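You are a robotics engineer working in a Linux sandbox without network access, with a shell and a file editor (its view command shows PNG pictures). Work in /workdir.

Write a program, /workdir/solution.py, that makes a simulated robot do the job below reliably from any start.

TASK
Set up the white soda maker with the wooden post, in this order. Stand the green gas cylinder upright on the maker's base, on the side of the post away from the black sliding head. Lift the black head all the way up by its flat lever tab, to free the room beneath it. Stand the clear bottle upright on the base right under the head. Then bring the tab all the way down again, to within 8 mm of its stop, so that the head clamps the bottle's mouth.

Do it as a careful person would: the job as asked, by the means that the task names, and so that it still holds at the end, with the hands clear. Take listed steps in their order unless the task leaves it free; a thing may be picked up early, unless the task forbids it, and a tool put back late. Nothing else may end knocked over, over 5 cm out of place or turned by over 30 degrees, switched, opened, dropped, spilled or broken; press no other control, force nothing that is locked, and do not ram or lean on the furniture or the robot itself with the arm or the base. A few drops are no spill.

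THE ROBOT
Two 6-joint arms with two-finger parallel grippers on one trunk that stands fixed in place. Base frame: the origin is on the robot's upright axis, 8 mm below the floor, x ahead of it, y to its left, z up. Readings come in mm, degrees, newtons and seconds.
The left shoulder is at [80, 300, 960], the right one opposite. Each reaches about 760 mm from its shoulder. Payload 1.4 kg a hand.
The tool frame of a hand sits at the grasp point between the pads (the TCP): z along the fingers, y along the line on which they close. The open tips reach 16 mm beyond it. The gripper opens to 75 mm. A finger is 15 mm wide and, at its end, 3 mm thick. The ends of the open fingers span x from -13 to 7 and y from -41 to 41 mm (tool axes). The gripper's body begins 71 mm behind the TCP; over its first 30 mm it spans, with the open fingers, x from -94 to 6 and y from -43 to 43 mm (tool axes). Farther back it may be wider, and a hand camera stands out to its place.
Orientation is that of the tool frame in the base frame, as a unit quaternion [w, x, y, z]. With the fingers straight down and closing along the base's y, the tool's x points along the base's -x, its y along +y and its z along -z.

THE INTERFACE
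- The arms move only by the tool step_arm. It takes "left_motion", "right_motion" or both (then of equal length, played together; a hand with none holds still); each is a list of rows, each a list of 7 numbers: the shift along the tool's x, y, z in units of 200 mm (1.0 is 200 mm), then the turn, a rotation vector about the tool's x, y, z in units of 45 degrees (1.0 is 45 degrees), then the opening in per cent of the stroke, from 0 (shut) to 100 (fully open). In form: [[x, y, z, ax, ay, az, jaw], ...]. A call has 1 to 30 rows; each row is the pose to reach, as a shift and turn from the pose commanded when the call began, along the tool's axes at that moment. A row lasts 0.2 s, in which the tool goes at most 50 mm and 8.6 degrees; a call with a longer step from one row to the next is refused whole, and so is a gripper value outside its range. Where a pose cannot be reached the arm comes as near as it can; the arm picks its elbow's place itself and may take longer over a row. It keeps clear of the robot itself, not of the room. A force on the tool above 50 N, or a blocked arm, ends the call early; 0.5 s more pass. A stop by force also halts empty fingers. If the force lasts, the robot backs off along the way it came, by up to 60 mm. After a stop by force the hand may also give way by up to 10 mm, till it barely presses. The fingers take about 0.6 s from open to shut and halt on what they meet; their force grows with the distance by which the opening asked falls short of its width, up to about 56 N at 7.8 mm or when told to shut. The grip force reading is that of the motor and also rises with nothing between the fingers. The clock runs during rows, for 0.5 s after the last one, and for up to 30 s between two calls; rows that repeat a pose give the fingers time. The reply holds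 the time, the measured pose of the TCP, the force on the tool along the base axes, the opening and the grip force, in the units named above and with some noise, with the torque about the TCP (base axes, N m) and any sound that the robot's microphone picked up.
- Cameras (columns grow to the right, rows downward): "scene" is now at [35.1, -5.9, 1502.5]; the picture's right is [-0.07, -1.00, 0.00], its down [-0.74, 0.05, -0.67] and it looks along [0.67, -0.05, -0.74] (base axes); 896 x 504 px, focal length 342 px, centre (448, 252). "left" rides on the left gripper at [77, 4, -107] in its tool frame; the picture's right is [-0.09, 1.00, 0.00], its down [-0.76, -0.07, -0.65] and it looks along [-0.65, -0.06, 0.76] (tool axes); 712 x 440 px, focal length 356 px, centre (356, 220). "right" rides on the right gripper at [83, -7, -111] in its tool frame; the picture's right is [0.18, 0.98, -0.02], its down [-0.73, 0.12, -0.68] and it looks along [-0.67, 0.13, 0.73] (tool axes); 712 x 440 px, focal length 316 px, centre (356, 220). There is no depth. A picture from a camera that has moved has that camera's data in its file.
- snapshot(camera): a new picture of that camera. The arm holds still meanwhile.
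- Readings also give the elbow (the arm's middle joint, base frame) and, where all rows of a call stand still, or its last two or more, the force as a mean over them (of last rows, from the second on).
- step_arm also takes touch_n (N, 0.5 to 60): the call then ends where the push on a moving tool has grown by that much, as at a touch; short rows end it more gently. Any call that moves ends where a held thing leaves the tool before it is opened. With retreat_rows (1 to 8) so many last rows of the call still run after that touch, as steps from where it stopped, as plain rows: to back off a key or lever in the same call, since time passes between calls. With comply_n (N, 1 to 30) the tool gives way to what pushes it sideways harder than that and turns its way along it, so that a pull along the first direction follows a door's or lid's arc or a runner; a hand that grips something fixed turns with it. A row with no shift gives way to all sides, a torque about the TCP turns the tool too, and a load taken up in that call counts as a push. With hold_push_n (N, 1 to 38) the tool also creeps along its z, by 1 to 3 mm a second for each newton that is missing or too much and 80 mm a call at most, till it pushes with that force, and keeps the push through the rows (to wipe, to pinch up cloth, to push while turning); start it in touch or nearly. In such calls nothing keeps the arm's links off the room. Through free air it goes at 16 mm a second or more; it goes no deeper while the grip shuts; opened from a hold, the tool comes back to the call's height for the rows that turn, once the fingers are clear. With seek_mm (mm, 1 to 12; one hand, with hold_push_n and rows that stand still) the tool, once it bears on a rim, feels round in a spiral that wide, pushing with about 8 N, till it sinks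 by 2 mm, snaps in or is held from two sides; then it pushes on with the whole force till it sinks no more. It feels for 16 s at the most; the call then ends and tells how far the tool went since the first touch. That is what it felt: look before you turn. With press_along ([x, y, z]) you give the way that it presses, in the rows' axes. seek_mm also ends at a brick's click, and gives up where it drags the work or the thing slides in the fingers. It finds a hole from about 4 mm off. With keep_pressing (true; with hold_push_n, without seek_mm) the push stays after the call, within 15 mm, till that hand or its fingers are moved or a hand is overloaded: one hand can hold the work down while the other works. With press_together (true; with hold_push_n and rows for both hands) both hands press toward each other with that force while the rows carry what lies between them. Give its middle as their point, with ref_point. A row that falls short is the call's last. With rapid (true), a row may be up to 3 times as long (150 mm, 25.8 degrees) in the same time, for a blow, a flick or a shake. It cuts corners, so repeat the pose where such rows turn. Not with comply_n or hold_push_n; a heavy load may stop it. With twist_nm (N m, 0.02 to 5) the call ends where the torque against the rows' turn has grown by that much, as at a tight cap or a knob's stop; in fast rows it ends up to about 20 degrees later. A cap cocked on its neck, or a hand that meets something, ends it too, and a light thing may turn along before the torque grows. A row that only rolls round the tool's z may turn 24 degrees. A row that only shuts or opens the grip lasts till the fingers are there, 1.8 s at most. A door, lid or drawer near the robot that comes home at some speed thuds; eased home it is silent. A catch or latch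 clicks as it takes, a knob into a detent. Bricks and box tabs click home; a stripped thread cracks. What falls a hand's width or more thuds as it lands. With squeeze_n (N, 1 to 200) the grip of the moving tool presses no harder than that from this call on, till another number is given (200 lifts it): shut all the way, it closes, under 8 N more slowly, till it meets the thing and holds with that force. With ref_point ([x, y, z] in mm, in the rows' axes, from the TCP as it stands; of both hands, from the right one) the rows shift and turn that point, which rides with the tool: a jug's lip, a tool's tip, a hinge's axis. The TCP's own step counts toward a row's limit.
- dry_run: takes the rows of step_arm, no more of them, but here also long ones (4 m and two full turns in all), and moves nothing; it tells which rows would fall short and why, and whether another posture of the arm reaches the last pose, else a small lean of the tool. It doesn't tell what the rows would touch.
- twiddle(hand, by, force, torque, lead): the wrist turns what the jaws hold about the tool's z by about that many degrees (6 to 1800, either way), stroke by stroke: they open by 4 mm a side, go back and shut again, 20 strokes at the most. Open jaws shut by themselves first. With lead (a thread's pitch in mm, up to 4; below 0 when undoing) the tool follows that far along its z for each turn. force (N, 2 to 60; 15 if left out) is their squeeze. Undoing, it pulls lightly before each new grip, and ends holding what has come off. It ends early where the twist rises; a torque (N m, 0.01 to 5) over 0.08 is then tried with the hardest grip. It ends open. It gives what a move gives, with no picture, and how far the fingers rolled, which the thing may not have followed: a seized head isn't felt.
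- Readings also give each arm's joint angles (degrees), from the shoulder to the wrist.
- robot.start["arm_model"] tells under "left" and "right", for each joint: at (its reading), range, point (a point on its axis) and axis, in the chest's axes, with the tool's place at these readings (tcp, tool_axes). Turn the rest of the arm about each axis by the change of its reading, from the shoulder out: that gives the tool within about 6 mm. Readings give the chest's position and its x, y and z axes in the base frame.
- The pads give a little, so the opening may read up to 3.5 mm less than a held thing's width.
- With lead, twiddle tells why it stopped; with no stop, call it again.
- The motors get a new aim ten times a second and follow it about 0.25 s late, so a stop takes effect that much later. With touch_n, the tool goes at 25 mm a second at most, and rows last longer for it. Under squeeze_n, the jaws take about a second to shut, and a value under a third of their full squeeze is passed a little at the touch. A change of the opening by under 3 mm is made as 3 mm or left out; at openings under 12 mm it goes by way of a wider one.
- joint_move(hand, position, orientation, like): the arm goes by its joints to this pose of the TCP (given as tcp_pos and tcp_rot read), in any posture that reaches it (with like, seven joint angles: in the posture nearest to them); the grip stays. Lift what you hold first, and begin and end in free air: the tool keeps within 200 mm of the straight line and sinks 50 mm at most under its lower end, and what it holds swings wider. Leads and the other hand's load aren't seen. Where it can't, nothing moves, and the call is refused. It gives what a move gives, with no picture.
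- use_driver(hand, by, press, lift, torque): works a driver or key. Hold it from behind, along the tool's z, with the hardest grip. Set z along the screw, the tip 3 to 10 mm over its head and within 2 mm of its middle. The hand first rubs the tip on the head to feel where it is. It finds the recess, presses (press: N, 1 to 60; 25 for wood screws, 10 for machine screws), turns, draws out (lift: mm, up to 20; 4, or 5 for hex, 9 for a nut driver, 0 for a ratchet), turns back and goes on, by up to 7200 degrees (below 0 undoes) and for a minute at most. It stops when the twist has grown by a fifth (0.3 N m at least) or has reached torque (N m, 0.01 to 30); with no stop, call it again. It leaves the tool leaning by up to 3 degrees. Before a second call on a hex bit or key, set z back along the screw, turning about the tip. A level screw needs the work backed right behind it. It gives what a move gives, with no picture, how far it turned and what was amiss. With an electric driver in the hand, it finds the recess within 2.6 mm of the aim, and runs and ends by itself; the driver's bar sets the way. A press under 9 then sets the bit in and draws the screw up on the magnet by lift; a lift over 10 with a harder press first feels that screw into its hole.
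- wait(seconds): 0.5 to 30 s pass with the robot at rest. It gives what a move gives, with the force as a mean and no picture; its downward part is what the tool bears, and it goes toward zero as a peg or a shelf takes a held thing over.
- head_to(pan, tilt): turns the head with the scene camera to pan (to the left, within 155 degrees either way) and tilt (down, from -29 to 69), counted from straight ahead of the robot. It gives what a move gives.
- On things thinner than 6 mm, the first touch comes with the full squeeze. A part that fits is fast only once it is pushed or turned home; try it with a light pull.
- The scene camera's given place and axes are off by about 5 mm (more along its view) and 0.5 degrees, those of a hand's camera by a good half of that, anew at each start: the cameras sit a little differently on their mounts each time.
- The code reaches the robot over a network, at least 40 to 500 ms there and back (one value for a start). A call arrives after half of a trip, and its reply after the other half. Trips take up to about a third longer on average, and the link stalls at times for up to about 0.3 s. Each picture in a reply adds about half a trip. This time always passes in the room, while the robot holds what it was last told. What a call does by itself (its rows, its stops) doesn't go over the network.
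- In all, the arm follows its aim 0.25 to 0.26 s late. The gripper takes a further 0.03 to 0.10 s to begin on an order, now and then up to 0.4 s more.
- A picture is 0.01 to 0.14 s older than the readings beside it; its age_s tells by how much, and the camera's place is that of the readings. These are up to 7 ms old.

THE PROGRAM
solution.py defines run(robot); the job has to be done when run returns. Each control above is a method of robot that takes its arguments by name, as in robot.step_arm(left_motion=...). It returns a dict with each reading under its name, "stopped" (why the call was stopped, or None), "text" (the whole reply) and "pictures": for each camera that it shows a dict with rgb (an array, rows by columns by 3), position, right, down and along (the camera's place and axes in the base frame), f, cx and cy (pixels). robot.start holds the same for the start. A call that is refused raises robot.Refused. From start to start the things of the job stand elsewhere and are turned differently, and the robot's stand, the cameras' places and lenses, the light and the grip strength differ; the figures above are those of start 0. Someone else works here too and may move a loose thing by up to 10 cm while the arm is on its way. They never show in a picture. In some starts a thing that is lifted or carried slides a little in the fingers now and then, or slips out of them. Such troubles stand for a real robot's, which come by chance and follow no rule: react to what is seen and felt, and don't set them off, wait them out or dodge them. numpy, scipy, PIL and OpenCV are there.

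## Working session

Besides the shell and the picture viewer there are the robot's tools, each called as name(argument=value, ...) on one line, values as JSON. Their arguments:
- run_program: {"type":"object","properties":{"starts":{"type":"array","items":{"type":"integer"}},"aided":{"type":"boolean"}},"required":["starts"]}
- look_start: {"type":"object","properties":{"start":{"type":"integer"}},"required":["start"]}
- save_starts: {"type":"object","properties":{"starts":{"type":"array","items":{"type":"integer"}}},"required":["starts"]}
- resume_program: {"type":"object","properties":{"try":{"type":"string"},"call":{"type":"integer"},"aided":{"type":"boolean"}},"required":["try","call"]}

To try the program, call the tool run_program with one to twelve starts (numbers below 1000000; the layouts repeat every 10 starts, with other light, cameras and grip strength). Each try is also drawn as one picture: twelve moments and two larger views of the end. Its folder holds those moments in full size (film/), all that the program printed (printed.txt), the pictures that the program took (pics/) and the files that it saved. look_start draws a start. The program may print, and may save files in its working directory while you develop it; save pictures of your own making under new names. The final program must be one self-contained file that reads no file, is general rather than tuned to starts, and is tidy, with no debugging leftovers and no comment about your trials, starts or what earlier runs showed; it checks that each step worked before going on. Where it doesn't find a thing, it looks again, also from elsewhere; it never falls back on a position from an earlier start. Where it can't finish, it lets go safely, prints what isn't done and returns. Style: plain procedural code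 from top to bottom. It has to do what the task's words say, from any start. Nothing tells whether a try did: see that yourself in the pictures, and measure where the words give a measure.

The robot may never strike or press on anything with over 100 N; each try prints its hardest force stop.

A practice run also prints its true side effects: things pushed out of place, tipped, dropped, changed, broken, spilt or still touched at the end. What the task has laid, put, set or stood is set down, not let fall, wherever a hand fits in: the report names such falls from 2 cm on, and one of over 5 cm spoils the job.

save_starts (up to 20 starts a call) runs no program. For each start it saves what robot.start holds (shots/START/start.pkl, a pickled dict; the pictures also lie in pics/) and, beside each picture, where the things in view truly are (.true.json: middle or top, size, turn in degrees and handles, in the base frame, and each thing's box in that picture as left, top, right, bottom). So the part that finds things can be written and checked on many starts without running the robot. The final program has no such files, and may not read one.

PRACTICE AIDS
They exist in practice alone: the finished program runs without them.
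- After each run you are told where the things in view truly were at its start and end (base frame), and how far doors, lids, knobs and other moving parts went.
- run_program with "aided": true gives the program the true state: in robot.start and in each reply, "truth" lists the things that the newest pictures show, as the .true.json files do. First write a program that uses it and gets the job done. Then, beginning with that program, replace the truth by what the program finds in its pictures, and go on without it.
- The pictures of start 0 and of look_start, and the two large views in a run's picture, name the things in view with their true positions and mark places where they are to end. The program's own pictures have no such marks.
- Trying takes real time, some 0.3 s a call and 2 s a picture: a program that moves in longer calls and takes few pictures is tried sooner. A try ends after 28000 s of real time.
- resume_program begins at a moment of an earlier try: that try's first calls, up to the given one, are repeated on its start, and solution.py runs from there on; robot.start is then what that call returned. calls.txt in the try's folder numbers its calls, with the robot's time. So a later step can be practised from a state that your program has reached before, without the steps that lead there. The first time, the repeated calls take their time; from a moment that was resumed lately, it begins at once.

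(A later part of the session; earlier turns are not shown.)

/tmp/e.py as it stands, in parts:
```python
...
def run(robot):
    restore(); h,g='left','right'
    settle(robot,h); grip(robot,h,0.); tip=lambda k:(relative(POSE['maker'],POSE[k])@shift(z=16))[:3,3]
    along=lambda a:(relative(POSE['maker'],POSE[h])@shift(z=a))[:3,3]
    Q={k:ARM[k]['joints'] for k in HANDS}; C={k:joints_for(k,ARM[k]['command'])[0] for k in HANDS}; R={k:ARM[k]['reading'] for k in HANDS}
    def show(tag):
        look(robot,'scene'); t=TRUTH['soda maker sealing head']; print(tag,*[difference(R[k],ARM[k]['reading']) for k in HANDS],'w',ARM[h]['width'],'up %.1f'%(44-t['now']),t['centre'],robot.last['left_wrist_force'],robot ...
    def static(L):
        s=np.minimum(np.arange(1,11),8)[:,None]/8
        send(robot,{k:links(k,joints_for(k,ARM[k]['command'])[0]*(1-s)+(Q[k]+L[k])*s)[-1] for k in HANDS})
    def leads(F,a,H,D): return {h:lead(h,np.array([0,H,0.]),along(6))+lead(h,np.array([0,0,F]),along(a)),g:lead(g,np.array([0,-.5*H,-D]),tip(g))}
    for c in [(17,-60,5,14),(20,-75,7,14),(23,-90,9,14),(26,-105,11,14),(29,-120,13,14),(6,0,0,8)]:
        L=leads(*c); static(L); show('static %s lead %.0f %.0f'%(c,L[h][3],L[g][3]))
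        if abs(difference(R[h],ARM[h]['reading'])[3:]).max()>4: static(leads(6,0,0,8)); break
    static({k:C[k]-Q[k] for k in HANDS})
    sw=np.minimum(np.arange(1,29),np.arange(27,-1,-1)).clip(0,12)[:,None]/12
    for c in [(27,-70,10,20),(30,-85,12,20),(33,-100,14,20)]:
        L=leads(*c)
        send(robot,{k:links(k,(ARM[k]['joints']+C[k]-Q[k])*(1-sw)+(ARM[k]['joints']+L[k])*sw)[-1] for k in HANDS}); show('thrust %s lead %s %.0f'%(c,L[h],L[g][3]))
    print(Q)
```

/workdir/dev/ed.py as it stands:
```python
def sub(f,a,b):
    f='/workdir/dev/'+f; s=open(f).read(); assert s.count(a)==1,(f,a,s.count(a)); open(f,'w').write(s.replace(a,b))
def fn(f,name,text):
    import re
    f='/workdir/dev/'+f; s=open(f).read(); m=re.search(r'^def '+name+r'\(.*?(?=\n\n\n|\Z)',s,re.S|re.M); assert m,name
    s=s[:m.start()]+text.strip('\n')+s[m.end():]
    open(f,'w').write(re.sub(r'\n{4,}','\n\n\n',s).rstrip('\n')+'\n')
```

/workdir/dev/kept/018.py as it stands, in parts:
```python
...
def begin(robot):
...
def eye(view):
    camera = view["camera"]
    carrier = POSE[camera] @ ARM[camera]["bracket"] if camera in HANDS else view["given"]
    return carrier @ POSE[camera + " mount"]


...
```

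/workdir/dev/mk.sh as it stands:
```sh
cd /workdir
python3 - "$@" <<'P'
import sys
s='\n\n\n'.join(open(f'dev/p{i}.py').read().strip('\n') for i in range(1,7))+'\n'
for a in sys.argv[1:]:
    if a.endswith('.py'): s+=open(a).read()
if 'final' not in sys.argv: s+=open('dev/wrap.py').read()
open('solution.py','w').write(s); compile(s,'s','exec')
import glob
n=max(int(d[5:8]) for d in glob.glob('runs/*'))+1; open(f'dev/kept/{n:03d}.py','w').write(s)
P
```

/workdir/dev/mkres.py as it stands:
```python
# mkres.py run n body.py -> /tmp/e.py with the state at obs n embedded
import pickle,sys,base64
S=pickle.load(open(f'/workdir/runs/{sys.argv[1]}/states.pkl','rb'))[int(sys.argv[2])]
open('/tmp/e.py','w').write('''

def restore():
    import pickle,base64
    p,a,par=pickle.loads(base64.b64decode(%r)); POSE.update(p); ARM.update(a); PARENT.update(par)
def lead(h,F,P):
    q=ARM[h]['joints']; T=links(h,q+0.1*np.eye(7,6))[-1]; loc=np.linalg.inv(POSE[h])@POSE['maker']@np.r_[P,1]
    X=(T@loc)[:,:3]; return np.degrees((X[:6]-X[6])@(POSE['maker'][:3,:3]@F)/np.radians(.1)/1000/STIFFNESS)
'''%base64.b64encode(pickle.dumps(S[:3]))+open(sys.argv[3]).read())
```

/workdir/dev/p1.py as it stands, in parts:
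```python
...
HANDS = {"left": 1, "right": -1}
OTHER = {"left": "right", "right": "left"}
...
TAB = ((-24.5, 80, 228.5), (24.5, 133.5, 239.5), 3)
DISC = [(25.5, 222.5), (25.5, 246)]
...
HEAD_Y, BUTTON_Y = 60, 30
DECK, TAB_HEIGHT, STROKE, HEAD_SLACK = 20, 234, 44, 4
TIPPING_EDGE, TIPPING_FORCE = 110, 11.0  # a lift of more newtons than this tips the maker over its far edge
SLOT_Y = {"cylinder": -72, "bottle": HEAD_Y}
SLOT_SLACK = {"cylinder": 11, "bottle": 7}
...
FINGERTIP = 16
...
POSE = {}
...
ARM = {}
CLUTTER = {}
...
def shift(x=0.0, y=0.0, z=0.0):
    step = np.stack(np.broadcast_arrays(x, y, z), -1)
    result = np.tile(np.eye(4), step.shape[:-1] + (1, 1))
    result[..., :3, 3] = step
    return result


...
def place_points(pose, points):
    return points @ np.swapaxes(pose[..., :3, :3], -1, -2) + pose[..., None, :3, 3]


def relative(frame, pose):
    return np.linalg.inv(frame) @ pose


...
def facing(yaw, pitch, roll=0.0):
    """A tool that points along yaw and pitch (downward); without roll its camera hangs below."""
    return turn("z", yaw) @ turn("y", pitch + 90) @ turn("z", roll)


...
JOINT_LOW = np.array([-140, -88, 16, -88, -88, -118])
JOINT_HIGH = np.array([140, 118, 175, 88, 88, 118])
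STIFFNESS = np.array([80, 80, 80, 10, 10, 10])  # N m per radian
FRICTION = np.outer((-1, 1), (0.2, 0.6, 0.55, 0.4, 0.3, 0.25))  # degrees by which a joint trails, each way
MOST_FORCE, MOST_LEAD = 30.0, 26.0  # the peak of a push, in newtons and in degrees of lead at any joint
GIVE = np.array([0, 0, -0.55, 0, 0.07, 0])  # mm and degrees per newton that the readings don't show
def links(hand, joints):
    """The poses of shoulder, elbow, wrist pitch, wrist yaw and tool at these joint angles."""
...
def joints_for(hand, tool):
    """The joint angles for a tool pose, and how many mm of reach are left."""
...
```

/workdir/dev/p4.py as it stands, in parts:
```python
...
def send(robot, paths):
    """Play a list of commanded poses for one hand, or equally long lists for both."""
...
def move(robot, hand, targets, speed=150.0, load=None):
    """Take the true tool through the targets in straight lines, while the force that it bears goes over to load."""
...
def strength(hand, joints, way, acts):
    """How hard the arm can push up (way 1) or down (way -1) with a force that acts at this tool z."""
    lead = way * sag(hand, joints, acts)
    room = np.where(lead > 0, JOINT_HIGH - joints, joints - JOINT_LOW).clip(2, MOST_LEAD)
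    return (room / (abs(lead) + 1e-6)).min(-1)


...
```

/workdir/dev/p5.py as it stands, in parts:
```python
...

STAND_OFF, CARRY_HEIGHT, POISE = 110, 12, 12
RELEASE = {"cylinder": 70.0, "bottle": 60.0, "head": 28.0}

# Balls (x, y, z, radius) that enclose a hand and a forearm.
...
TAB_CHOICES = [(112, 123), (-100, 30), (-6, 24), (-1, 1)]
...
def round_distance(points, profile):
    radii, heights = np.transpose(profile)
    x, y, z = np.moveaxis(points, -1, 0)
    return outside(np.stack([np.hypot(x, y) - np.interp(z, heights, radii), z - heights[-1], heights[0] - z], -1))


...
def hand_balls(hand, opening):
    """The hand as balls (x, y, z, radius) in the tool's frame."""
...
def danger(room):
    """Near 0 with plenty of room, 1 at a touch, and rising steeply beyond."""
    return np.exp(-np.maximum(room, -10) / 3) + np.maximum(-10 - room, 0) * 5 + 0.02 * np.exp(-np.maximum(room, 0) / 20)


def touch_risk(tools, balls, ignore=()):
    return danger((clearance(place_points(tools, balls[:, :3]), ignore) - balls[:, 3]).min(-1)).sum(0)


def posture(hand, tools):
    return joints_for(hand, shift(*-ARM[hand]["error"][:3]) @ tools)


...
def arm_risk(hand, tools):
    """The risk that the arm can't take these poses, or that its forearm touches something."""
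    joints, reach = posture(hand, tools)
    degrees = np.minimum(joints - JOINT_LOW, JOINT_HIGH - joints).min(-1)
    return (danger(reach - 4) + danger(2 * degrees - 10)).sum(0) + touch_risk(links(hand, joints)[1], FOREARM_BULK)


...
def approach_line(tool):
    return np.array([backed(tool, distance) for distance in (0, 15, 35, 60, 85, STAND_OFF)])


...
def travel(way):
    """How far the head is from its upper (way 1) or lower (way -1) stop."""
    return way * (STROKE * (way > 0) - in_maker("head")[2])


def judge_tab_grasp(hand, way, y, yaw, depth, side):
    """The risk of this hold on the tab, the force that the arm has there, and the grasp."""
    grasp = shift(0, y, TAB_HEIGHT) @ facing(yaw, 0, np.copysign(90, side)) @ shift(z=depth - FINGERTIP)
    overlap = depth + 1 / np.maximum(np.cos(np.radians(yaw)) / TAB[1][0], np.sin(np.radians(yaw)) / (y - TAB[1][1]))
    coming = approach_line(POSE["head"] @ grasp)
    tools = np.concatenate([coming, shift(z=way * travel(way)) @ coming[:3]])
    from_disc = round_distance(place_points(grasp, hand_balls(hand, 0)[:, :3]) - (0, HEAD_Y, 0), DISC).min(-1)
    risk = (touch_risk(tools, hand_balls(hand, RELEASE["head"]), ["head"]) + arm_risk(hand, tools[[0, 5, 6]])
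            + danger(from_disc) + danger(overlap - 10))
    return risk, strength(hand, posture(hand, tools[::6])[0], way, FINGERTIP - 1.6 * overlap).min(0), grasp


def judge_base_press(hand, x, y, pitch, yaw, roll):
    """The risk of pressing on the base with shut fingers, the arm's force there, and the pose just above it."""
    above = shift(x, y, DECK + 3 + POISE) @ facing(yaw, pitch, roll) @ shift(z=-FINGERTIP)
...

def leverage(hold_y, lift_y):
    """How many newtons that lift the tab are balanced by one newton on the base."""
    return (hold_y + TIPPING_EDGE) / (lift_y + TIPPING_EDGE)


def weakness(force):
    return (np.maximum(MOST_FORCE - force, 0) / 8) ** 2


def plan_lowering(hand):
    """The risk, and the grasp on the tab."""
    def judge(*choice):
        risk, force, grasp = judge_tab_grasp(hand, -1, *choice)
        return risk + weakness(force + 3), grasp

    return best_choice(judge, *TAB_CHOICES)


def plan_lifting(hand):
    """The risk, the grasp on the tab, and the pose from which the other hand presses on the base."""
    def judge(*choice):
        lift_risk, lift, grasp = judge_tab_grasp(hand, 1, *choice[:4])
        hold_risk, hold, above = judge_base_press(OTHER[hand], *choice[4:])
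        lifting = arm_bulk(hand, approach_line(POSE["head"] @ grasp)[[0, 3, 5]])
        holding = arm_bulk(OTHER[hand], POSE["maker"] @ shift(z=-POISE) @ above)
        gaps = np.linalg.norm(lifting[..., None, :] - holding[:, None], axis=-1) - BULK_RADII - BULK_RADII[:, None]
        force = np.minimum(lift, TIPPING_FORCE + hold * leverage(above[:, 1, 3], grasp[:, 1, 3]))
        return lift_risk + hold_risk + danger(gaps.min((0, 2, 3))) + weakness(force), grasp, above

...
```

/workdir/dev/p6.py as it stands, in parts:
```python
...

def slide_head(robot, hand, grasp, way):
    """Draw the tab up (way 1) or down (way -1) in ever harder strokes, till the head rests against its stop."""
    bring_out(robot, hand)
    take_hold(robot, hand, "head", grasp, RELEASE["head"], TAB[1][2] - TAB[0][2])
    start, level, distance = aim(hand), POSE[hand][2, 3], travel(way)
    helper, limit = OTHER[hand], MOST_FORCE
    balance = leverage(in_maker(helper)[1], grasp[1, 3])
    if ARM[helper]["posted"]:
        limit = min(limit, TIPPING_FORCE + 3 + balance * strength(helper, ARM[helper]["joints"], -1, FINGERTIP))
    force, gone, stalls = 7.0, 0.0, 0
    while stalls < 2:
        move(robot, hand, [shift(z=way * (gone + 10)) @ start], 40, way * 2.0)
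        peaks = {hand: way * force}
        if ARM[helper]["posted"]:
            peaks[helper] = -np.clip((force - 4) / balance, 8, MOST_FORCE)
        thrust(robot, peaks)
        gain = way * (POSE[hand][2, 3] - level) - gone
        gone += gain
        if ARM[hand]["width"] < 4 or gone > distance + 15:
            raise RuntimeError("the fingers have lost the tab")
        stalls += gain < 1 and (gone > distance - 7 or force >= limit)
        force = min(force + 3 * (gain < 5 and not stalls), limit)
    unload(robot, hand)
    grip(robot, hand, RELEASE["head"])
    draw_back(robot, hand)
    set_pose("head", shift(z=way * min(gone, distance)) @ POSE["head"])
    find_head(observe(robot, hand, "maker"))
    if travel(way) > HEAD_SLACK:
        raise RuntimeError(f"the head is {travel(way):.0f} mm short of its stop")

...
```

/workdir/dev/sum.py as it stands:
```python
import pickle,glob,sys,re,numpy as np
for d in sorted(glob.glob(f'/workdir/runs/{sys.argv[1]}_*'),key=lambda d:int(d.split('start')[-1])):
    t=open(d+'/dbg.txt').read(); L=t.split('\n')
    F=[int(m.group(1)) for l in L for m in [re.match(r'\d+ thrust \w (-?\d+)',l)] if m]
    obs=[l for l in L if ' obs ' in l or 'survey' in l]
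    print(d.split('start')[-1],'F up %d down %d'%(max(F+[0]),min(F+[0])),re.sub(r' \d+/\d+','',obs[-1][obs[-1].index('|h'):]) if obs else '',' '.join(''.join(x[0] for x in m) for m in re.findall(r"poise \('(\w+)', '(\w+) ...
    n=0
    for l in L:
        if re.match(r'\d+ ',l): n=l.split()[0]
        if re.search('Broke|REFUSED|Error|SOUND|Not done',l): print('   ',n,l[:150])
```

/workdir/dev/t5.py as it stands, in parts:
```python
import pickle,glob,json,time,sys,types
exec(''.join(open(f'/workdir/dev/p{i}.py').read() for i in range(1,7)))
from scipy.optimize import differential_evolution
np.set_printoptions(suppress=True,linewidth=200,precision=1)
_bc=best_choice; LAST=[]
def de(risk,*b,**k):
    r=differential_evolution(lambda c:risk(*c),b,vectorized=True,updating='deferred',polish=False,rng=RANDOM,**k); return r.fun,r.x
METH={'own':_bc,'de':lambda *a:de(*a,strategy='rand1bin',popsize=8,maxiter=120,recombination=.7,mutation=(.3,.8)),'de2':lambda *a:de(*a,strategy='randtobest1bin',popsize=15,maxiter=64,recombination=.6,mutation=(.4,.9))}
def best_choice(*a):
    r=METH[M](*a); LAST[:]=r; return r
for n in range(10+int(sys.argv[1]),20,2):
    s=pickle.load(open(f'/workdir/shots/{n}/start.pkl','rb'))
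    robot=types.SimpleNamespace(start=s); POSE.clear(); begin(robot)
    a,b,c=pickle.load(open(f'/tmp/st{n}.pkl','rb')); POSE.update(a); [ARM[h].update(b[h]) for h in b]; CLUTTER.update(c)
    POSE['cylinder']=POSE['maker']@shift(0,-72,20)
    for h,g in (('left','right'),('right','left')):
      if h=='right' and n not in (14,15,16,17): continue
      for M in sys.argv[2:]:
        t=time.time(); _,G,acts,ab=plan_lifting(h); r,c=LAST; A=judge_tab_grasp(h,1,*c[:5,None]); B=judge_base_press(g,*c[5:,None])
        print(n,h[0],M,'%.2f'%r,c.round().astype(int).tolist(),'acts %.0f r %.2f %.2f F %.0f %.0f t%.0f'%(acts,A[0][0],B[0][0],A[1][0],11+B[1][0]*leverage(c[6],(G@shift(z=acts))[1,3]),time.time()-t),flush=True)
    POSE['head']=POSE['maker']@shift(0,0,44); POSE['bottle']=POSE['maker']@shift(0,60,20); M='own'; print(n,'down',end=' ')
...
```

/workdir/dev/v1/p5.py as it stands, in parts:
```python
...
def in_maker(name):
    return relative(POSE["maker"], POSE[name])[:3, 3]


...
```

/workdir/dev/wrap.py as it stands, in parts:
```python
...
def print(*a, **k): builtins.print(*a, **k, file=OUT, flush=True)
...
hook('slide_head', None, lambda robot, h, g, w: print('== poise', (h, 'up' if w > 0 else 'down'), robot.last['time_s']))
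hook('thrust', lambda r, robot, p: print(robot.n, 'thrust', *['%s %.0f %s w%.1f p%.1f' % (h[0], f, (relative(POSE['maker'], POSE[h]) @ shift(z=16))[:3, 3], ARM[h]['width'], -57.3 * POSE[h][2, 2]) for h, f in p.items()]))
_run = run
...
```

```bash
cd /workdir; cat runs/019*/dbg.txt | sed 's/  */ /g' | cut -c1-230
```

```text
static (17, -60, 5, 14) lead -18 19 [ 0.1 5.5 8.9 0.2 -1.3 0.7] [-0.8 -1.3 -4.1 -0.5 0.3 0. ] w 11.5 up 0.0 [717.0, 161.0, 1115.0] [1.6, -2.1, -13.6] [0.1, 2.1, 12.6]
4 STOPPED stopped in row 10 (left hand): the arm was blocked; the commanded pose is now the measured one
%.0f'%(c,L[h][3],L[g][3]))
 ~~~~~~^^^
 File "solution.py", line 1268, in static
 send(robot,{k:links(k,joints_for(k,ARM[k]['command'])[0]*(1-s)+(Q[k]+L[k])*s)[-1] for k in HANDS})
 ~~~~^^^^^^^^^^^^^^^^^^^^^^^^^^^^^^^^^^^^^^^^^^^^^^^^^^^^^^^^^^^^^^^^^^^^^^^^^^^^^^^^^^^^^^^^^^^^^^
 File "solution.py", line 622, in send
 give_up(robot, reply["stopped"])
 ~~~~~~~^^^^^^^^^^^^^^^^^^^^^^^^^
 File "solution.py", line 607, in give_up
 raise RuntimeError(reason)
RuntimeError: stopped in row 10 (left hand): the arm was blocked; the commanded pose is now the measured one
```

```bash
cd /workdir; export OMP_NUM_THREADS=1; grep -v '^ ' runs/012_start10/dbg.txt | tail -9 | cut -c1-260; grep -v '^ ' runs/013_start10/dbg.txt | tail -9 | cut -c1-260; python3 - <<'P'
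s=open('dev/e9.py').read()
s=s[:s.index("    for c in [(17")]+s[s.index("    sw=np"):]
open('dev/e9.py','w').write(s.replace("(33,-100,14,20)]","(33,-100,14,20),(37,-115,14,20)]"))
P
python3 dev/mkres.py 017_start9 105 dev/e9.py; bash dev/mk.sh /tmp/e.py
```

```text
18 survey |m[2 -4 0 -1] |h 0.0 T0.0 |c[-186 -138 0]0 d[2 -2 0]0 |b[-74 189 0]0 d[2 0 0]0
23 obs r e[5.3 -11.6 -10.2 0.2 2.7 2.8] miss[1 0 1] L0.0 w0 |m 81/95[3 -4 0 -1] |h 90/0 0.1 T0.0 |c 94/0[-187 -137 0]0 d[-1 -1 0]0 |b 79/75[-72 189 0]0 d[3 0 0]0
26 obs r e[6.8 -11.9 -11.2 0.4 2.7 2.7] miss[0 -1 1] L0.0 w0 |m 80/95[3 -3 0 -1] |h 91/0 0.1 T0.0 |c 96/0[-188 -136 0]0 d[-1 -1 0]0 |b 73/92[-71 188 0]0 d[4 -1 0]0
30 obs r e[5.8 -8.8 -11.8 0.6 3. 2.6] miss[1 0 0] L0.0 w0 |m 80/92[3 -3 0 -1] |h 89/0 -0.1 T0.0 |c 96/0[-187 -137 0]0 d[-1 -2 0]0 |b 74/89[-74 188 0]0 d[1 -1 0]0
ile "solution.py", line 1206, in run
RuntimeError: the left hand has no clear way

43 obs l e[3.8 -3.1 -4.7 0. 1.2 -0.6] miss[-1 0 1] L0.0 w0 |m 80/61[3 -3 0 -1] |h 86/81 0.8 T0.0 |c 94/0[-187 -137 0]0 d[0 -2 0]0 |b 44/79[-78 190 0]0 d[-3 1 0]0
47 obs l e[6.1 -1.8 -7.7 0.2 1. -0.2] miss[0 0 0] L0.0 w0 |m 76/68[2 -3 0 -1] |h 84/70 -1.1 T0.0 |c 96/0[-187 -138 0]0 d[0 -3 0]0 |b 0/80[-76 185 0]0 d[0 -4 0]0
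sag [array([  0. ,  -4.4,  -3.3, -12. ,  -0.1,   2.5]), array([  0. ,  -4.7,  -3.1, -10.5,  -1.5,   1.9])]
10 [array([ 0.7, -0.1, -0.1, -0.1,  0.6,  0.1]), array([ 0.8,  0.6,  0.2, -0. , -0.3,  0. ])] 43.8 [699.0, 54.0, 1122.0] ['chest axes: [[1.0, 0.0, 0.0002], [0.0, 1.0, -0.0001], [-0.0002, 0.0001, 1.0]]', 'head pan, tilt: [-4.9, 37.9]']
14 [array([ 1. ,  0.2,  0.6, -0.4,  0.6, -0.2]), array([ 1.2,  0.4,  0.4, -0.1, -0.3, -0.1])] 43.7 [699.0, 54.0, 1122.0] ['chest axes: [[1.0, 0.0, 0.0001], [0.0, 1.0, 0.0], [-0.0001, 0.0, 1.0]]', 'head pan, tilt: [-4.9, 37.9]']
18 [array([ 1.4,  0.4,  0.8, -0.5,  0.5, -0.2]), array([ 1.5,  0.7,  0.3, -0.3, -0.6, -0.2])] 43.2 [699.0, 55.0, 1123.0] ['chest axes: [[1.0, 0.0, 0.0001], [0.0, 1.0, 0.0], [-0.0001, 0.0, 1.0]]', 'head pan, tilt: [-4.9, 37.9]']
21 [array([ 1. , -0.1, 13. , -1.3, -1.5,  0. ]), array([ 1.9, -0.7,  0.5, -0.4, -0.6, -0.3])] 31.3 [699.0, 54.0, 1135.0] ['head pan, tilt: [-4.9, 37.9]']
24 [array([ 1. , -1. , 35.2, -2.7, -5.6, -0. ]), array([ 1.2,  0. ,  0.1, -0.3, -0.8, -0.4])] 8.5 [699.0, 54.0, 1158.0] ['head pan, tilt: [-4.9, 37.9]']
27 [array([-2.3, -3.4, 44.3, -2.7, -5.7, -0.8]), array([ 1.1, -1.3,  0.4, -0.4, -0.7, -0.5])] 0.0 [698.0, 54.0, 1166.0] ['head pan, tilt: [-4.9, 37.9]']
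```

resume_program(try="017_start9", call=105, aided=true)

```text
start 9: the program ran to its end; ended at 171 s after 10 calls; force stops 0; side effects: soda maker is still touched; soda maker head is still touched; picture: runs/020_start9/film.png
truly, at the start (base frame, mm): gas cylinder middle [585.0, -247.0, 1013.0], turned -11.0 degrees; soda maker gas cylinder bay top [720.0, 12.0, 901.0], turned -179.0 degrees; soda maker sealing head middle [717.0, 161.0, 1115.0], slid to 44.0 (shut 0.0, open 44.0); soda bottle middle [645.0, 314.0, 981.0], turned 94.0 degrees; soda maker bottle stand top [717.0, 142.0, 901.0], turned -179.0 degrees; tin of tomatoes middle [742.0, -255.0, 936.0], turned 34.0 degrees; soda maker middle [719.0, 82.0, 1048.0], turned -179.0 degrees
truly, at the end (base frame, mm): gas cylinder middle [717.0, 25.0, 1033.0], turned 9.0 degrees; soda maker sealing head middle [709.0, 175.0, 1121.0], slid to 38.4 (shut 0.0, open 44.0); soda bottle middle [645.0, 314.0, 981.0], turned 94.0 degrees; soda maker bottle stand top [710.0, 156.0, 901.0], turned -177.0 degrees; soda maker gas button middle [711.0, 126.0, 1221.0], slid to -0.0 (shut 0.0, open 6.0); soda maker middle [713.0, 96.0, 1048.0], turned -177.0 degrees; tin of tomatoes middle [742.0, -255.0, 936.0], turned 34.0 degrees
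truly, parts that move: soda maker sealing head slides from 0 (shut) to 44 (open) mm: 44 at the start, 38.4 to 44 on the way, 38.4 at the end; soda maker gas button slides from 0 (shut) to 6 (open) mm: -0 at the start, -0 to -0 on the way, -0 at the end
```

```bash
cd /workdir; cat runs/020*/dbg.txt | grep -v '^ ' | sed 's/  */ /g' | cut -c1-230
```

```text
thrust (27, -70, 10, 20) lead [ 4.6 -11. -8.1 -27.3 -9. 6.7] 28 [ 0.1 -0.1 -0.1 -0.1 0.1 -0. ] [ 0.5 0.3 0.1 -0.1 -0.3 0. ] w 11.5 up 0.1 [717.0, 161.0, 1115.0] [-11.9, 1.7, -0.4] [2.5, 2.2, 7.7]
thrust (30, -85, 12, 20) lead [ 5.5 -12. -8.7 -28.4 -10.8 7.5] 29 [ 0.2 0.4 0.1 -0.1 0.1 -0. ] [ 0.7 0.2 0.2 -0.4 -0. 0.2] w 11.5 up 0.3 [717.0, 161.0, 1115.0] [-8.6, 0.9, 0.2] [-0.9, 0.9, 8.5]
thrust (33, -100, 14, 20) lead [ 6.4 -13. -9.3 -29. -12.6 8.2] 29 [ 0.2 0.1 0.5 -0.1 0.1 0. ] [ 1.4 -0.5 0.9 -0.8 0. 0.3] w 11.5 up 0.5 [717.0, 161.0, 1115.0] [-0.6, 1.1, -0.5] [3.1, 3.9, 9.4]
8 STOPPED stopped in row 15 (left hand): the arm was blocked; the commanded pose is now the measured one
solution.py", line 1273, in run
RuntimeError: stopped in row 15 (left hand): the arm was blocked; the commanded pose is now the measured one
```

```bash
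cd /workdir/dev; export OMP_NUM_THREADS=1 OPENBLAS_NUM_THREADS=1; python3 - <<'P'
from ed import *
fn('p1.py','sag','''
def sag(hand, joints, acts=0.0, direction=(0, 0, 1)):
    """How many degrees each joint must be led ahead to exert one newton that acts at this tool z."""
    along = np.r_[direction, 0] @ links(hand, joints[..., None, :] + 0.1 * np.eye(7, 6))[-1]
    places = along[..., 3] + np.expand_dims(acts, -1) * along[..., 2]
    levers = (places[..., :6] - places[..., 6:]) / np.radians(0.1) / 1000
    return np.degrees(levers / STIFFNESS)
''')
sub('p1.py','MOST_FORCE, MOST_LEAD = 30.0, 26.0','MOST_FORCE, MOST_LEAD = 38.0, 26.5')
sub('p1.py','''
TIPPING_EDGE, TIPPING_FORCE = 110, 11.0  # a lift of more newtons than this tips the maker over its far edge''','''
TIPPING_EDGE, WEIGHT_MOMENT = -110, 1800  # lifting the tab tips the maker about this y; its weight resists, in N mm''')
fn('p4.py','thrust','''
def acting_place(hand, joints, force):
    """The tool z at which an upward force has to act so that the weak wrist bears it, and how much of it is borne.

    Jaws that hold something pass on a moment too, so the force may act behind the place where they touch.
    """
    places = np.linspace(0, -100, 41)
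    forces = np.minimum(strength(hand, joints[..., None, :], np.sign(force), places), abs(force))
    return places[forces.argmax(-1)], forces.max(-1)


def thrust(robot, peaks):
    """Let the force of each given hand swell to its peak and ebb again; a peak is (force vector, tool z)."""
    swell = np.minimum(np.arange(1, 29), np.arange(27, -1, -1)).clip(0, 12)[:, None] / 12
    paths = {}
    for hand, (force, acts) in peaks.items():
        arm = ARM[hand]
        lead = sag(hand, arm["joints"], acts, force) - arm["load"] * sag(hand, arm["joints"])
        paths[hand] = links(hand, np.clip(joints_for(hand, arm["command"])[0] + swell * lead, JOINT_LOW, JOINT_HIGH))[-1]
    send(robot, paths)
''')
fn('p5.py','judge_tab_grasp','''
def judge_tab_grasp(hand, way, y, yaw, depth, side):
    """The risk of this hold on a stiff tab, the grasp, and the tool z at which the force would act."""
    grasp = shift(0, y, TAB_HEIGHT) @ facing(yaw, 0, np.copysign(90, side)) @ shift(z=depth - FINGERTIP)
    overlap = depth + 1 / np.maximum(np.cos(np.radians(yaw)) / TAB[1][0], np.sin(np.radians(yaw)) / (y - TAB[1][1]))
    coming = approach_line(POSE["head"] @ grasp)
    tools = np.concatenate([coming, shift(z=way * travel(way)) @ coming[:3]])
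    from_disc = round_distance(place_points(grasp, hand_balls(hand, 0)[:, :3]) - (0, HEAD_Y, 0), DISC).min(-1)
    acts, force = np.min(acting_place(hand, posture(hand, tools[::6])[0], way * STIFF_TAB), 1)
    prying = np.maximum((FINGERTIP - acts) / overlap - 1, 0)
    risk = (touch_risk(tools, hand_balls(hand, RELEASE["head"]), ["head"]) + arm_risk(hand, tools[[0, 5, 6]])
            + danger(from_disc) + danger(overlap - 10) + (prying / 2.5) ** 2 + ((STIFF_TAB - force) / 6) ** 2)
    return risk, grasp, acts
''')
fn('p5.py','leverage','''
def side_force(lift, lift_y, hold, hold_y):
    """How hard the hands must draw tab and base apart sideways, so that a lift doesn't tip the maker."""
    tipping = lift * (lift_y - TIPPING_EDGE) - hold * (hold_y - TIPPING_EDGE) - WEIGHT_MOMENT
    return np.maximum(tipping, 0) / (TAB_HEIGHT - DECK)
''')
fn('p5.py','weakness','')
fn('p5.py','plan_lowering','''
def plan_lowering(hand):
    """The risk, and the grasp on the tab."""
    return best_choice(lambda *choice: judge_tab_grasp(hand, -1, *choice)[:2], *TAB_CHOICES)
''')
sub('p5.py','lift_risk, lift, grasp =','lift_risk, grasp, acts =')
sub('p5.py','''        force = np.minimum(lift, TIPPING_FORCE + hold * leverage(above[:, 1, 3], grasp[:, 1, 3]))
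        return lift_risk + hold_risk + danger(gaps.min((0, 2, 3))) + weakness(force), grasp, above''','''        slant = side_force(STIFF_TAB, (grasp @ shift(z=acts))[:, 1, 3], hold, above[:, 1, 3]) / hold
        return lift_risk + hold_risk + danger(gaps.min((0, 2, 3))) + slant ** 2, grasp, above''')
sub('p5.py','STAND_OFF, CARRY_HEIGHT, POISE = 110, 12, 12\n','STAND_OFF, CARRY_HEIGHT, POISE = 110, 12, 12\nSTIFF_TAB = 32.0  # the force in newtons for which a hold on the tab is chosen\n')
sub('p6.py','''    helper, limit = OTHER[hand], MOST_FORCE
    balance = leverage(in_maker(helper)[1], grasp[1, 3])
    if ARM[helper]["posted"]:
        limit = min(limit, TIPPING_FORCE + 3 + balance * strength(helper, ARM[helper]["joints"], -1, FINGERTIP))
    force, gone, stalls = 7.0, 0.0, 0
    while stalls < 2:
        move(robot, hand, [shift(z=way * (gone + 10)) @ start], 40, way * 2.0)
        peaks = {hand: way * force}
        if ARM[helper]["posted"]:
            peaks[helper] = -np.clip((force - 4) / balance, 8, MOST_FORCE)
        thrust(robot, peaks)
''','''    force, gone, stalls = 8.0, 0.0, 0
    while stalls < 2:
        move(robot, hand, [shift(z=way * gone) @ start], 40, way * 4.0)
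        stroke(robot, hand, way * force)
''')
sub('p6.py','''force >= limit)
        force = min(force + 3 * (gain < 5 and not stalls), limit)''','''force >= MOST_FORCE)
        force = min(force + 3.75 * (gain < 5 and not stalls), MOST_FORCE)''')
sub('p6.py','''def slide_head(''','''def stroke(robot, hand, force):
    """Draw the held tab with this upward force, while the other hand, if it is at the base, balances the maker."""
    _, sideways, up = POSE["maker"][:3, :3].T
    acts, borne = acting_place(hand, ARM[hand]["joints"], force)
    peaks = {hand: (np.sign(force) * borne * up, acts)}
    helper = OTHER[hand]
    if ARM[helper]["posted"]:
        hold = min(1.2 * borne, strength(helper, ARM[helper]["joints"], -1, FINGERTIP))
        lift_y = relative(POSE["maker"], POSE[hand] @ shift(z=acts))[1, 3]
        apart = min(side_force(borne, lift_y, hold, in_maker(helper)[1]), 0.55 * hold) * sideways
        peaks = {hand: (borne * up + apart, acts), helper: (-hold * up - apart, FINGERTIP)}
    thrust(robot, peaks)


def slide_head(''')
sub('wrap.py',"""'%s %.0f %s w%.1f p%.1f' % (h[0], f, (relative(POSE['maker'], POSE[h]) @ shift(z=16))[:3, 3], ARM[h]['width'], -57.3 * POSE[h][2, 2])""","""'%s %.0f H%.0f a%.0f %s' % (h[0], f[0][2], f[0][1], f[1], (relative(POSE['maker'], POSE[h]) @ shift(z=16))[:3, 3].round().astype(int))""")
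open('t5.py','w').write('''import pickle,glob,json,time,sys,types
exec(''.join(open(f'/workdir/dev/p{i}.py').read() for i in range(1,7)))
np.set_printoptions(suppress=True,linewidth=200,precision=1)
_bc=best_choice; LAST=[]
def best_choice(f,*b):
    r=_bc(lambda *c:(*f(*c),np.transpose(c)),*b); LAST[:]=r[0],r[-1]; return r[:-1]
for n in range(10+int(sys.argv[1]),20,2):
    s=pickle.load(open(f'/workdir/shots/{n}/start.pkl','rb'))
    robot=types.SimpleNamespace(start=s); POSE.clear(); begin(robot)
    a,b,c=pickle.load(open(f'/tmp/st{n}.pkl','rb')); POSE.update(a); [ARM[h].update(b[h]) for h in b]; CLUTTER.update(c)
    POSE['cylinder']=POSE['maker']@shift(0,-72,20)
    for h,g in (('left','right'),('left','right'),('right','left')):
        if h=='right' and n not in (14,15): continue
        t=time.time(); _,G,ab=plan_lifting(h); r,c=LAST; A=judge_tab_grasp(h,1,*c[:4,None]); B=judge_base_press(g,*c[4:,None])
        print(n,h[0],'%.2f'%r,c.round().astype(int).tolist(),'acts %.0f r %.2f %.2f D %.0f H %.0f t%.0f'%(A[2][0],A[0][0],B[0][0],B[1][0],side_force(32,(G@shift(z=A[2][0]))[1,3],B[1][0],c[5]),time.time()-t),flush=True)
    POSE['head']=POSE['maker']@shift(0,0,44); POSE['bottle']=POSE['maker']@shift(0,60,20); print(n,'down',end=' ')
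    for h in HANDS:
        plan_lowering(h); r,c=LAST; print('%.2f'%r,c.round().astype(int).tolist(),'a%.0f'%judge_tab_grasp(h,-1,*c[:,None])[2][0],end=' ')
    print()
''')
P
cd ..; (python3 dev/t5.py 0 > /tmp/o0 2>&1 &  python3 dev/t5.py 1 >/tmp/o1 2>&1; wait); cat /tmp/o0 /tmp/o1 | sort -s -k1,1; bash dev/mk.sh
```

```text
10 l 0.60 [113, -69, -3, -1, -52, 87, 41, -3, 65] acts -12 r 0.40 0.12 D 25 H 7 t15
10 l 0.59 [114, -69, -2, -1, -52, 95, 33, -23, 64] acts -12 r 0.41 0.14 D 25 H 6 t14
10 down 0.29 [112, -68, -4, -1] a-15 4.88 [123, 10, -4, -1] a-85 
11 l 1.96 [113, -56, 1, 0, -47, 90, 38, 21, 107] acts -65 r 1.55 0.18 D 25 H 11 t15
11 l 1.92 [113, -56, 0, 0, -52, 76, 37, 22, 96] acts -65 r 1.54 0.13 D 26 H 12 t14
11 down 0.34 [112, -72, -3, 0] a-18 5.85 [123, 11, -5, -1] a-92 
12 l 0.85 [123, -9, 23, 0, -50, 44, 47, 12, 93] acts -100 r 0.61 0.10 D 26 H 10 t15
12 l 0.78 [123, 0, 24, -1, -48, 82, 33, 19, 88] acts -100 r 0.54 0.10 D 22 H 7 t14
12 down 0.17 [118, -66, 2, -1] a-2 0.62 [123, 1, 7, 0] a-55 
13 l 0.80 [122, 0, 24, -1, -50, 95, 25, 28, -92] acts -100 r 0.52 0.16 D 21 H 6 t14
13 l 0.78 [123, 0, 24, -1, -50, 83, 28, 8, 87] acts -100 r 0.50 0.12 D 21 H 8 t14
13 down 0.15 [115, -50, -4, 0] a-5 236.99 [112, 15, -6, 1] a-100 
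14 l 2.70 [117, -35, -2, 0, -52, 84, 49, 5, 86] acts -100 r 2.41 0.10 D 27 H 11 t14
14 l 2.81 [117, -35, 0, 1, -48, 76, 49, 3, 85] acts -100 r 2.48 0.12 D 27 H 12 t14
14 r 3.96 [115, -1, 20, -1, -51, 54, 16, -14, 81] acts -55 r 1.72 1.68 D 23 H 7 t14
14 down 1.58 [123, -17, 6, -1] a-100 0.23 [123, -9, 1, -1] a-25 
15 l 0.82 [123, -7, 24, 0, -49, 64, 44, 14, 95] acts -100 r 0.56 0.12 D 24 H 9 t14
15 l 0.78 [123, -10, 23, 0, -47, 43, 26, -4, -90] acts -100 r 0.58 0.10 D 29 H 8 t14
15 r 2.82 [123, 9, 17, 0, -42, 70, 17, -31, -82] acts -62 r 1.19 0.88 D 20 H 8 t14
15 down 0.58 [123, -7, 24, -1] a-100 0.70 [123, 3, 3, -1] a-45 
16 l 1.67 [118, -33, 5, -1, -51, 86, 35, 56, -50] acts -88 r 1.23 0.22 D 26 H 10 t14
16 l 1.73 [120, -32, 9, -1, -50, 30, 48, 44, -71] acts -88 r 1.24 0.15 D 28 H 15 t15
16 down 0.66 [123, -9, 24, -1] a-100 0.13 [123, -11, -1, 0] a-10 
17 l 1.23 [112, -64, -1, -1, -48, 61, 40, -2, -1] acts -42 r 0.87 0.23 D 29 H 10 t14
17 l 1.21 [113, -64, -2, -1, -52, 54, 42, -5, -7] acts -40 r 0.86 0.24 D 30 H 10 t15
17 down 0.59 [123, 0, 24, 0] a-100 0.28 [123, -4, 23, 0] a-62 
18 l 0.58 [120, -58, 4, -1, -52, 37, 39, 36, -78] acts 0 r 0.19 0.13 D 24 H 11 t14
18 l 0.59 [112, -58, -5, 0, -52, 44, 38, 41, -76] acts 0 r 0.19 0.15 D 23 H 11 t14
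18 down 0.14 [114, -48, -6, -1] a-5 157.08 [112, 15, -6, 1] a-100 
19 l 1.75 [123, 5, 21, -1, -51, 64, 22, 39, -84] acts -100 r 1.28 0.20 D 20 H 9 t14
19 l 1.64 [123, 7, 24, -1, -52, 40, 27, 15, 79] acts -100 r 1.21 0.13 D 20 H 11 t14
19 down 0.16 [114, -45, -6, -1] a-8 548.09 [112, 15, -6, 1] a-100 
```

run_program(starts=[9,4], aided=true)

```text
start 9: the program ran to its end; ended at 1319 s after 669 calls; force stops 0; side effects: none; picture: runs/021_start9/film.png
truly, at the start (base frame, mm): gas cylinder middle [585.0, -247.0, 1013.0], turned -11.0 degrees; soda maker gas cylinder bay top [720.0, 12.0, 901.0], turned -179.0 degrees; soda maker sealing head middle [717.0, 161.0, 1115.0], slid to 44.0 (shut 0.0, open 44.0); soda bottle middle [645.0, 314.0, 981.0], turned 94.0 degrees; soda maker bottle stand top [717.0, 142.0, 901.0], turned -179.0 degrees; tin of tomatoes middle [742.0, -255.0, 936.0], turned 34.0 degrees; soda maker middle [719.0, 82.0, 1048.0], turned -179.0 degrees
truly, at the end (base frame, mm): gas cylinder middle [716.0, 41.0, 1034.0], turned 9.0 degrees; soda maker gas cylinder bay top [716.0, 44.0, 901.0], turned -177.0 degrees; soda maker sealing head middle [707.0, 192.0, 1135.0], slid to 23.6 (shut 0.0, open 44.0); soda bottle middle [644.0, 314.0, 981.0], turned 92.0 degrees; soda maker bottle stand top [708.0, 173.0, 901.0], turned -177.0 degrees
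truly, parts that move: soda maker sealing head slides from 0 (shut) to 44 (open) mm: 44 at the start, 23.5 to 44 on the way, 23.6 at the end; soda maker gas button slides from 0 (shut) to 6 (open) mm: -0 at the start, -0 to -0 on the way, -0 at the end

start 4: the program ran to its end; ended at 609 s after 325 calls; force stops 0; side effects: none; picture: runs/021_start4/film.png
truly, at the start (base frame, mm): gas cylinder middle [638.0, -397.0, 1004.0], turned 74.0 degrees; soda maker gas cylinder bay top [687.0, -277.0, 892.0], turned 176.0 degrees; soda maker sealing head middle [697.0, -128.0, 1106.0], slid to 44.0 (shut 0.0, open 44.0); soda bottle middle [595.0, 38.0, 972.0], turned 24.0 degrees; soda maker bottle stand top [695.0, -147.0, 892.0], turned 176.0 degrees
truly, at the end (base frame, mm): gas cylinder middle [698.0, -261.0, 1024.0], turned 113.0 degrees; soda maker gas cylinder bay top [702.0, -261.0, 892.0], turned -178.0 degrees; soda maker sealing head middle [697.0, -112.0, 1106.0], slid to 44.0 (shut 0.0, open 44.0); soda bottle middle [702.0, -134.0, 992.0], turned 19.0 degrees; soda maker bottle stand top [697.0, -131.0, 892.0], turned -178.0 degrees
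truly, parts that move: soda maker sealing head slides from 0 (shut) to 44 (open) mm: 44 at the start, -0 to 44 on the way, 44 at the end; soda maker gas button slides from 0 (shut) to 6 (open) mm: -0 at the start, -0 to -0 on the way, -0 at the end
```

```bash
cd /workdir; python3 dev/sum.py 021; for s in 9 4; do grep -E 'thrust|plan_l|Broke' runs/021_start$s/dbg.txt | sed 's/  */ /g; s/thrust//' | head -42| cut -c1-100; done
```

```text
4 F up 34 down -23 |h -0.1 T0.0 |c[-5 -69 20]0 d[-1 1 0]0 |b[5 57 20]0 d[0 1 0]0 lu ru rd
    122 Broke off: stopped in row 15 (right hand): the arm was blocked; the commanded pose is now the measured one.
9 F up 31 down 0 |h 21.1 T20.4 |c[0 -72 20]0 d[-1 0 -1]0 |b[-55 205 0]0 d[2 1 0]0 lu lu lu lu lu lu lu
    134 Broke off: the head is 40 mm short of its stop.
    221 Broke off: the head is 38 mm short of its stop.
    297 Broke off: stopped in row 15 (right hand): the arm was blocked; the commanded pose is now the measured one.
    380 Broke off: stopped in row 16 (right hand): the arm was blocked; the commanded pose is now the measured one.
    473 Broke off: the head is 30 mm short of its stop.
    563 Broke off: the head is 27 mm short of its stop.
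    642 Broke off: stopped in row 17 (right hand): the arm was blocked; the commanded pose is now the measured one.
    669 Not done: lift the head; stand the bottle under the head; bring the head down on the bottle.
 plan_lifting 1.95 [122.7 6.7 18.5 -0.5 -51.9 80.8 21.8 17.6 80.9]
 plan_lifting 521.77 [112. 14.6 -6. 0.3 -39.2 48.2 20.9 4.5 -86. ]
109  l 8 H0 a0 [ 18 126 234] r -10 H-0 a16 [-52 81 20]
111  l 12 H0 a0 [ 18 126 235] r -14 H-0 a16 [-51 82 20]
113  l 16 H0 a0 [ 18 126 235] r -19 H-0 a16 [-51 82 21]
115  l 19 H0 a-8 [ 18 126 235] r -19 H-0 a16 [-51 82 20]
117  l 23 H0 a-48 [ 18 126 235] r -19 H-0 a16 [-51 82 20]
119  l 27 H3 a-78 [ 18 126 236] r -19 H-3 a16 [-52 82 21]
121  l 30 H7 a-100 [ 18 126 236] r -19 H-7 a16 [-51 82 21]
123  l 31 H7 a-100 [ 18 125 237] r -19 H-7 a16 [-51 81 20]
125  l 31 H7 a-100 [ 19 124 239] r -19 H-7 a16 [-51 80 21]
127  l 31 H7 a-100 [ 19 125 239] r -19 H-7 a16 [-51 80 21]
129  l 31 H7 a-100 [ 19 125 239] r -19 H-7 a16 [-50 80 21]
Broke off: the head is 40 mm short of its stop.
 plan_lifting 1.80 [123. 7.7 24. -0.6 -52. 51.2 25. 29.9 -90.1]
 plan_lifting 535.91 [112. 14.6 -6. 0.8 -37. 87.9 22.4 -8.8 -80.4]
198  l 8 H0 a0 [ 24 127 238] r -10 H-0 a16 [-52 52 22]
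200  l 12 H0 a0 [ 24 128 238] r -14 H-0 a16 [-52 52 21]
202  l 15 H0 a0 [ 24 128 239] r -19 H-0 a16 [-53 53 21]
204  l 19 H0 a-8 [ 24 127 239] r -20 H-0 a16 [-52 52 22]
206  l 23 H2 a-48 [ 24 128 239] r -20 H-2 a16 [-52 52 22]
208  l 27 H5 a-78 [ 24 127 239] r -20 H-5 a16 [-52 52 22]
210  l 30 H9 a-100 [ 24 128 240] r -20 H-9 a16 [-52 50 21]
212  l 31 H9 a-100 [ 24 127 240] r -20 H-9 a16 [-51 49 22]
214  l 31 H9 a-100 [ 23 125 240] r -20 H-9 a16 [-51 49 22]
216  l 31 H9 a-100 [ 24 127 240] r -20 H-9 a16 [-50 47 21]
Broke off: the head is 38 mm short of its stop.
 plan_lifting 1.89 [123. 6.9 17.2 -0.1 -52. 31. 27.3 11.1 80.4]
 plan_lifting 612.13 [112. 14.6 -6. 0.4 -52. 90.8 20. -12.5 87.6]
285  l 8 H0 a0 [ 18 125 240] r -10 H-0 a16 [-53 33 21]
287  l 12 H0 a0 [ 18 125 240] r -14 H-0 a16 [-52 33 21]
289  l 15 H0 a0 [ 17 125 241] r -19 H-0 a16 [-53 34 22]
291  l 19 H0 a-8 [ 18 125 241] r -20 H-0 a16 [-53 33 21]
293  l 23 H3 a-48 [ 18 124 241] r -20 H-3 a16 [-52 33 21]
295  l 27 H6 a-78 [ 18 125 241] r -20 H-6 a16 [-52 33 20]
Broke off: stopped in row 15 (right hand): the arm was blocked; the commanded pose is now the measur
 plan_lifting 2.57 [123. 7.3 16. -0.2 -51. 33.2 24.9 6.7 69.9]
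 plan_lifting 579.99 [112. 14.6 -6. 1. -23.9 81.4 21.8 -5.1 -86.5]
368  l 8 H0 a0 [ 15 124 241] r -10 H-0 a16 [-50 35 22]
370  l 12 H0 a0 [ 16 124 240] r -14 H-0 a16 [-50 35 21]
372  l 16 H0 a0 [ 16 124 241] r -19 H-0 a16 [-50 35 21]
374  l 19 H0 a-8 [ 16 124 241] r -20 H-0 a16 [-50 35 21]
 plan_lifting 2.82 [117.7 -33.1 -0.3 0.8 -46.7 95. 37.1 13.8 62.6]
 plan_lifting 4.90 [123. 10.7 10.4 -1. -26.5 64.5 16.1 -9. -89.9]
108  l 8 H0 a0 [ 0 118 234] r -10 H0 a16 [-47 95 25]
110  l 12 H0 a0 [ 1 118 234] r -14 H0 a16 [-47 96 25]
112  l 16 H0 a0 [ 0 118 234] r -19 H0 a16 [-46 95 25]
114  l 19 H0 a-2 [ 0 118 235] r -23 H0 a16 [-46 95 25]
116  l 23 H0 a-42 [ 0 118 235] r -23 H0 a16 [-47 96 24]
118  l 27 H4 a-70 [ 0 118 235] r -23 H-4 a16 [-47 96 25]
120  l 30 H11 a-92 [ 0 119 239] r -23 H-11 a16 [-47 96 25]
Broke off: stopped in row 15 (right hand): the arm was blocked; the commanded pose is now the measur
 plan_lifting 2.30 [115.4 -37.8 -1. 0.1 -52. 74.8 55.6 12.9 105.3]
 plan_lifting 1.89 [123. 6.4 20. -1. -27.7 55.3 18.8 -12.1 -90.3]
184  r 8 H0 a0 [ 20 125 251] l -10 H-0 a16 [-28 55 22]
186  r 12 H0 a0 [ 20 125 252] l -14 H-0 a16 [-28 55 22]
188  r 16 H0 a0 [ 20 125 252] l -19 H-0 a16 [-28 54 22]
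190  r 19 H0 a0 [ 20 125 253] l -19 H-0 a16 [-28 54 22]
192  r 23 H1 a-15 [ 21 125 254] l -19 H-1 a16 [-27 54 22]
194  r 27 H5 a-45 [ 20 126 261] l -19 H-5 a16 [-27 54 22]
196  r 27 H5 a-45 [ 21 125 268] l -19 H-5 a16 [-27 54 22]
198  r 27 H5 a-45 [ 21 125 270] l -19 H-5 a16 [-27 54 23]
200  r 30 H9 a-68 [ 21 125 279] l -19 H-9 a16 [-27 53 22]
202  r 30 H9 a-68 [ 21 125 280] l -19 H-9 a16 [-27 52 22]
204  r 34 H10 a-85 [ 21 125 280] l -19 H-10 a16 [-28 51 23]
206  r 34 H10 a-85 [ 21 126 279] l -19 H-10 a16 [-28 50 23]
 plan_lowering 1.19 [123. -20.7 9.1 -0.9]
 plan_lowering 0.21 [123. -12.8 0.7 -0.4]
284  r -8 H-0 a0 [ 1 124 279]
286  r -12 H-0 a0 [ 0 123 279]
288  r -16 H-0 a0 [ 0 123 279]
290  r -19 H-0 a0 [ 0 123 274]
292  r -19 H-0 a0 [ 1 123 267]
294  r -19 H-0 a0 [ 0 123 263]
296  r -23 H-0 a0 [ 1 123 246]
298  r -23 H-0 a0 [ 1 123 236]
300  r -23 H-0 a0 [ 1 123 236]
302  r -23 H-0 a0 [ 1 123 235]
```

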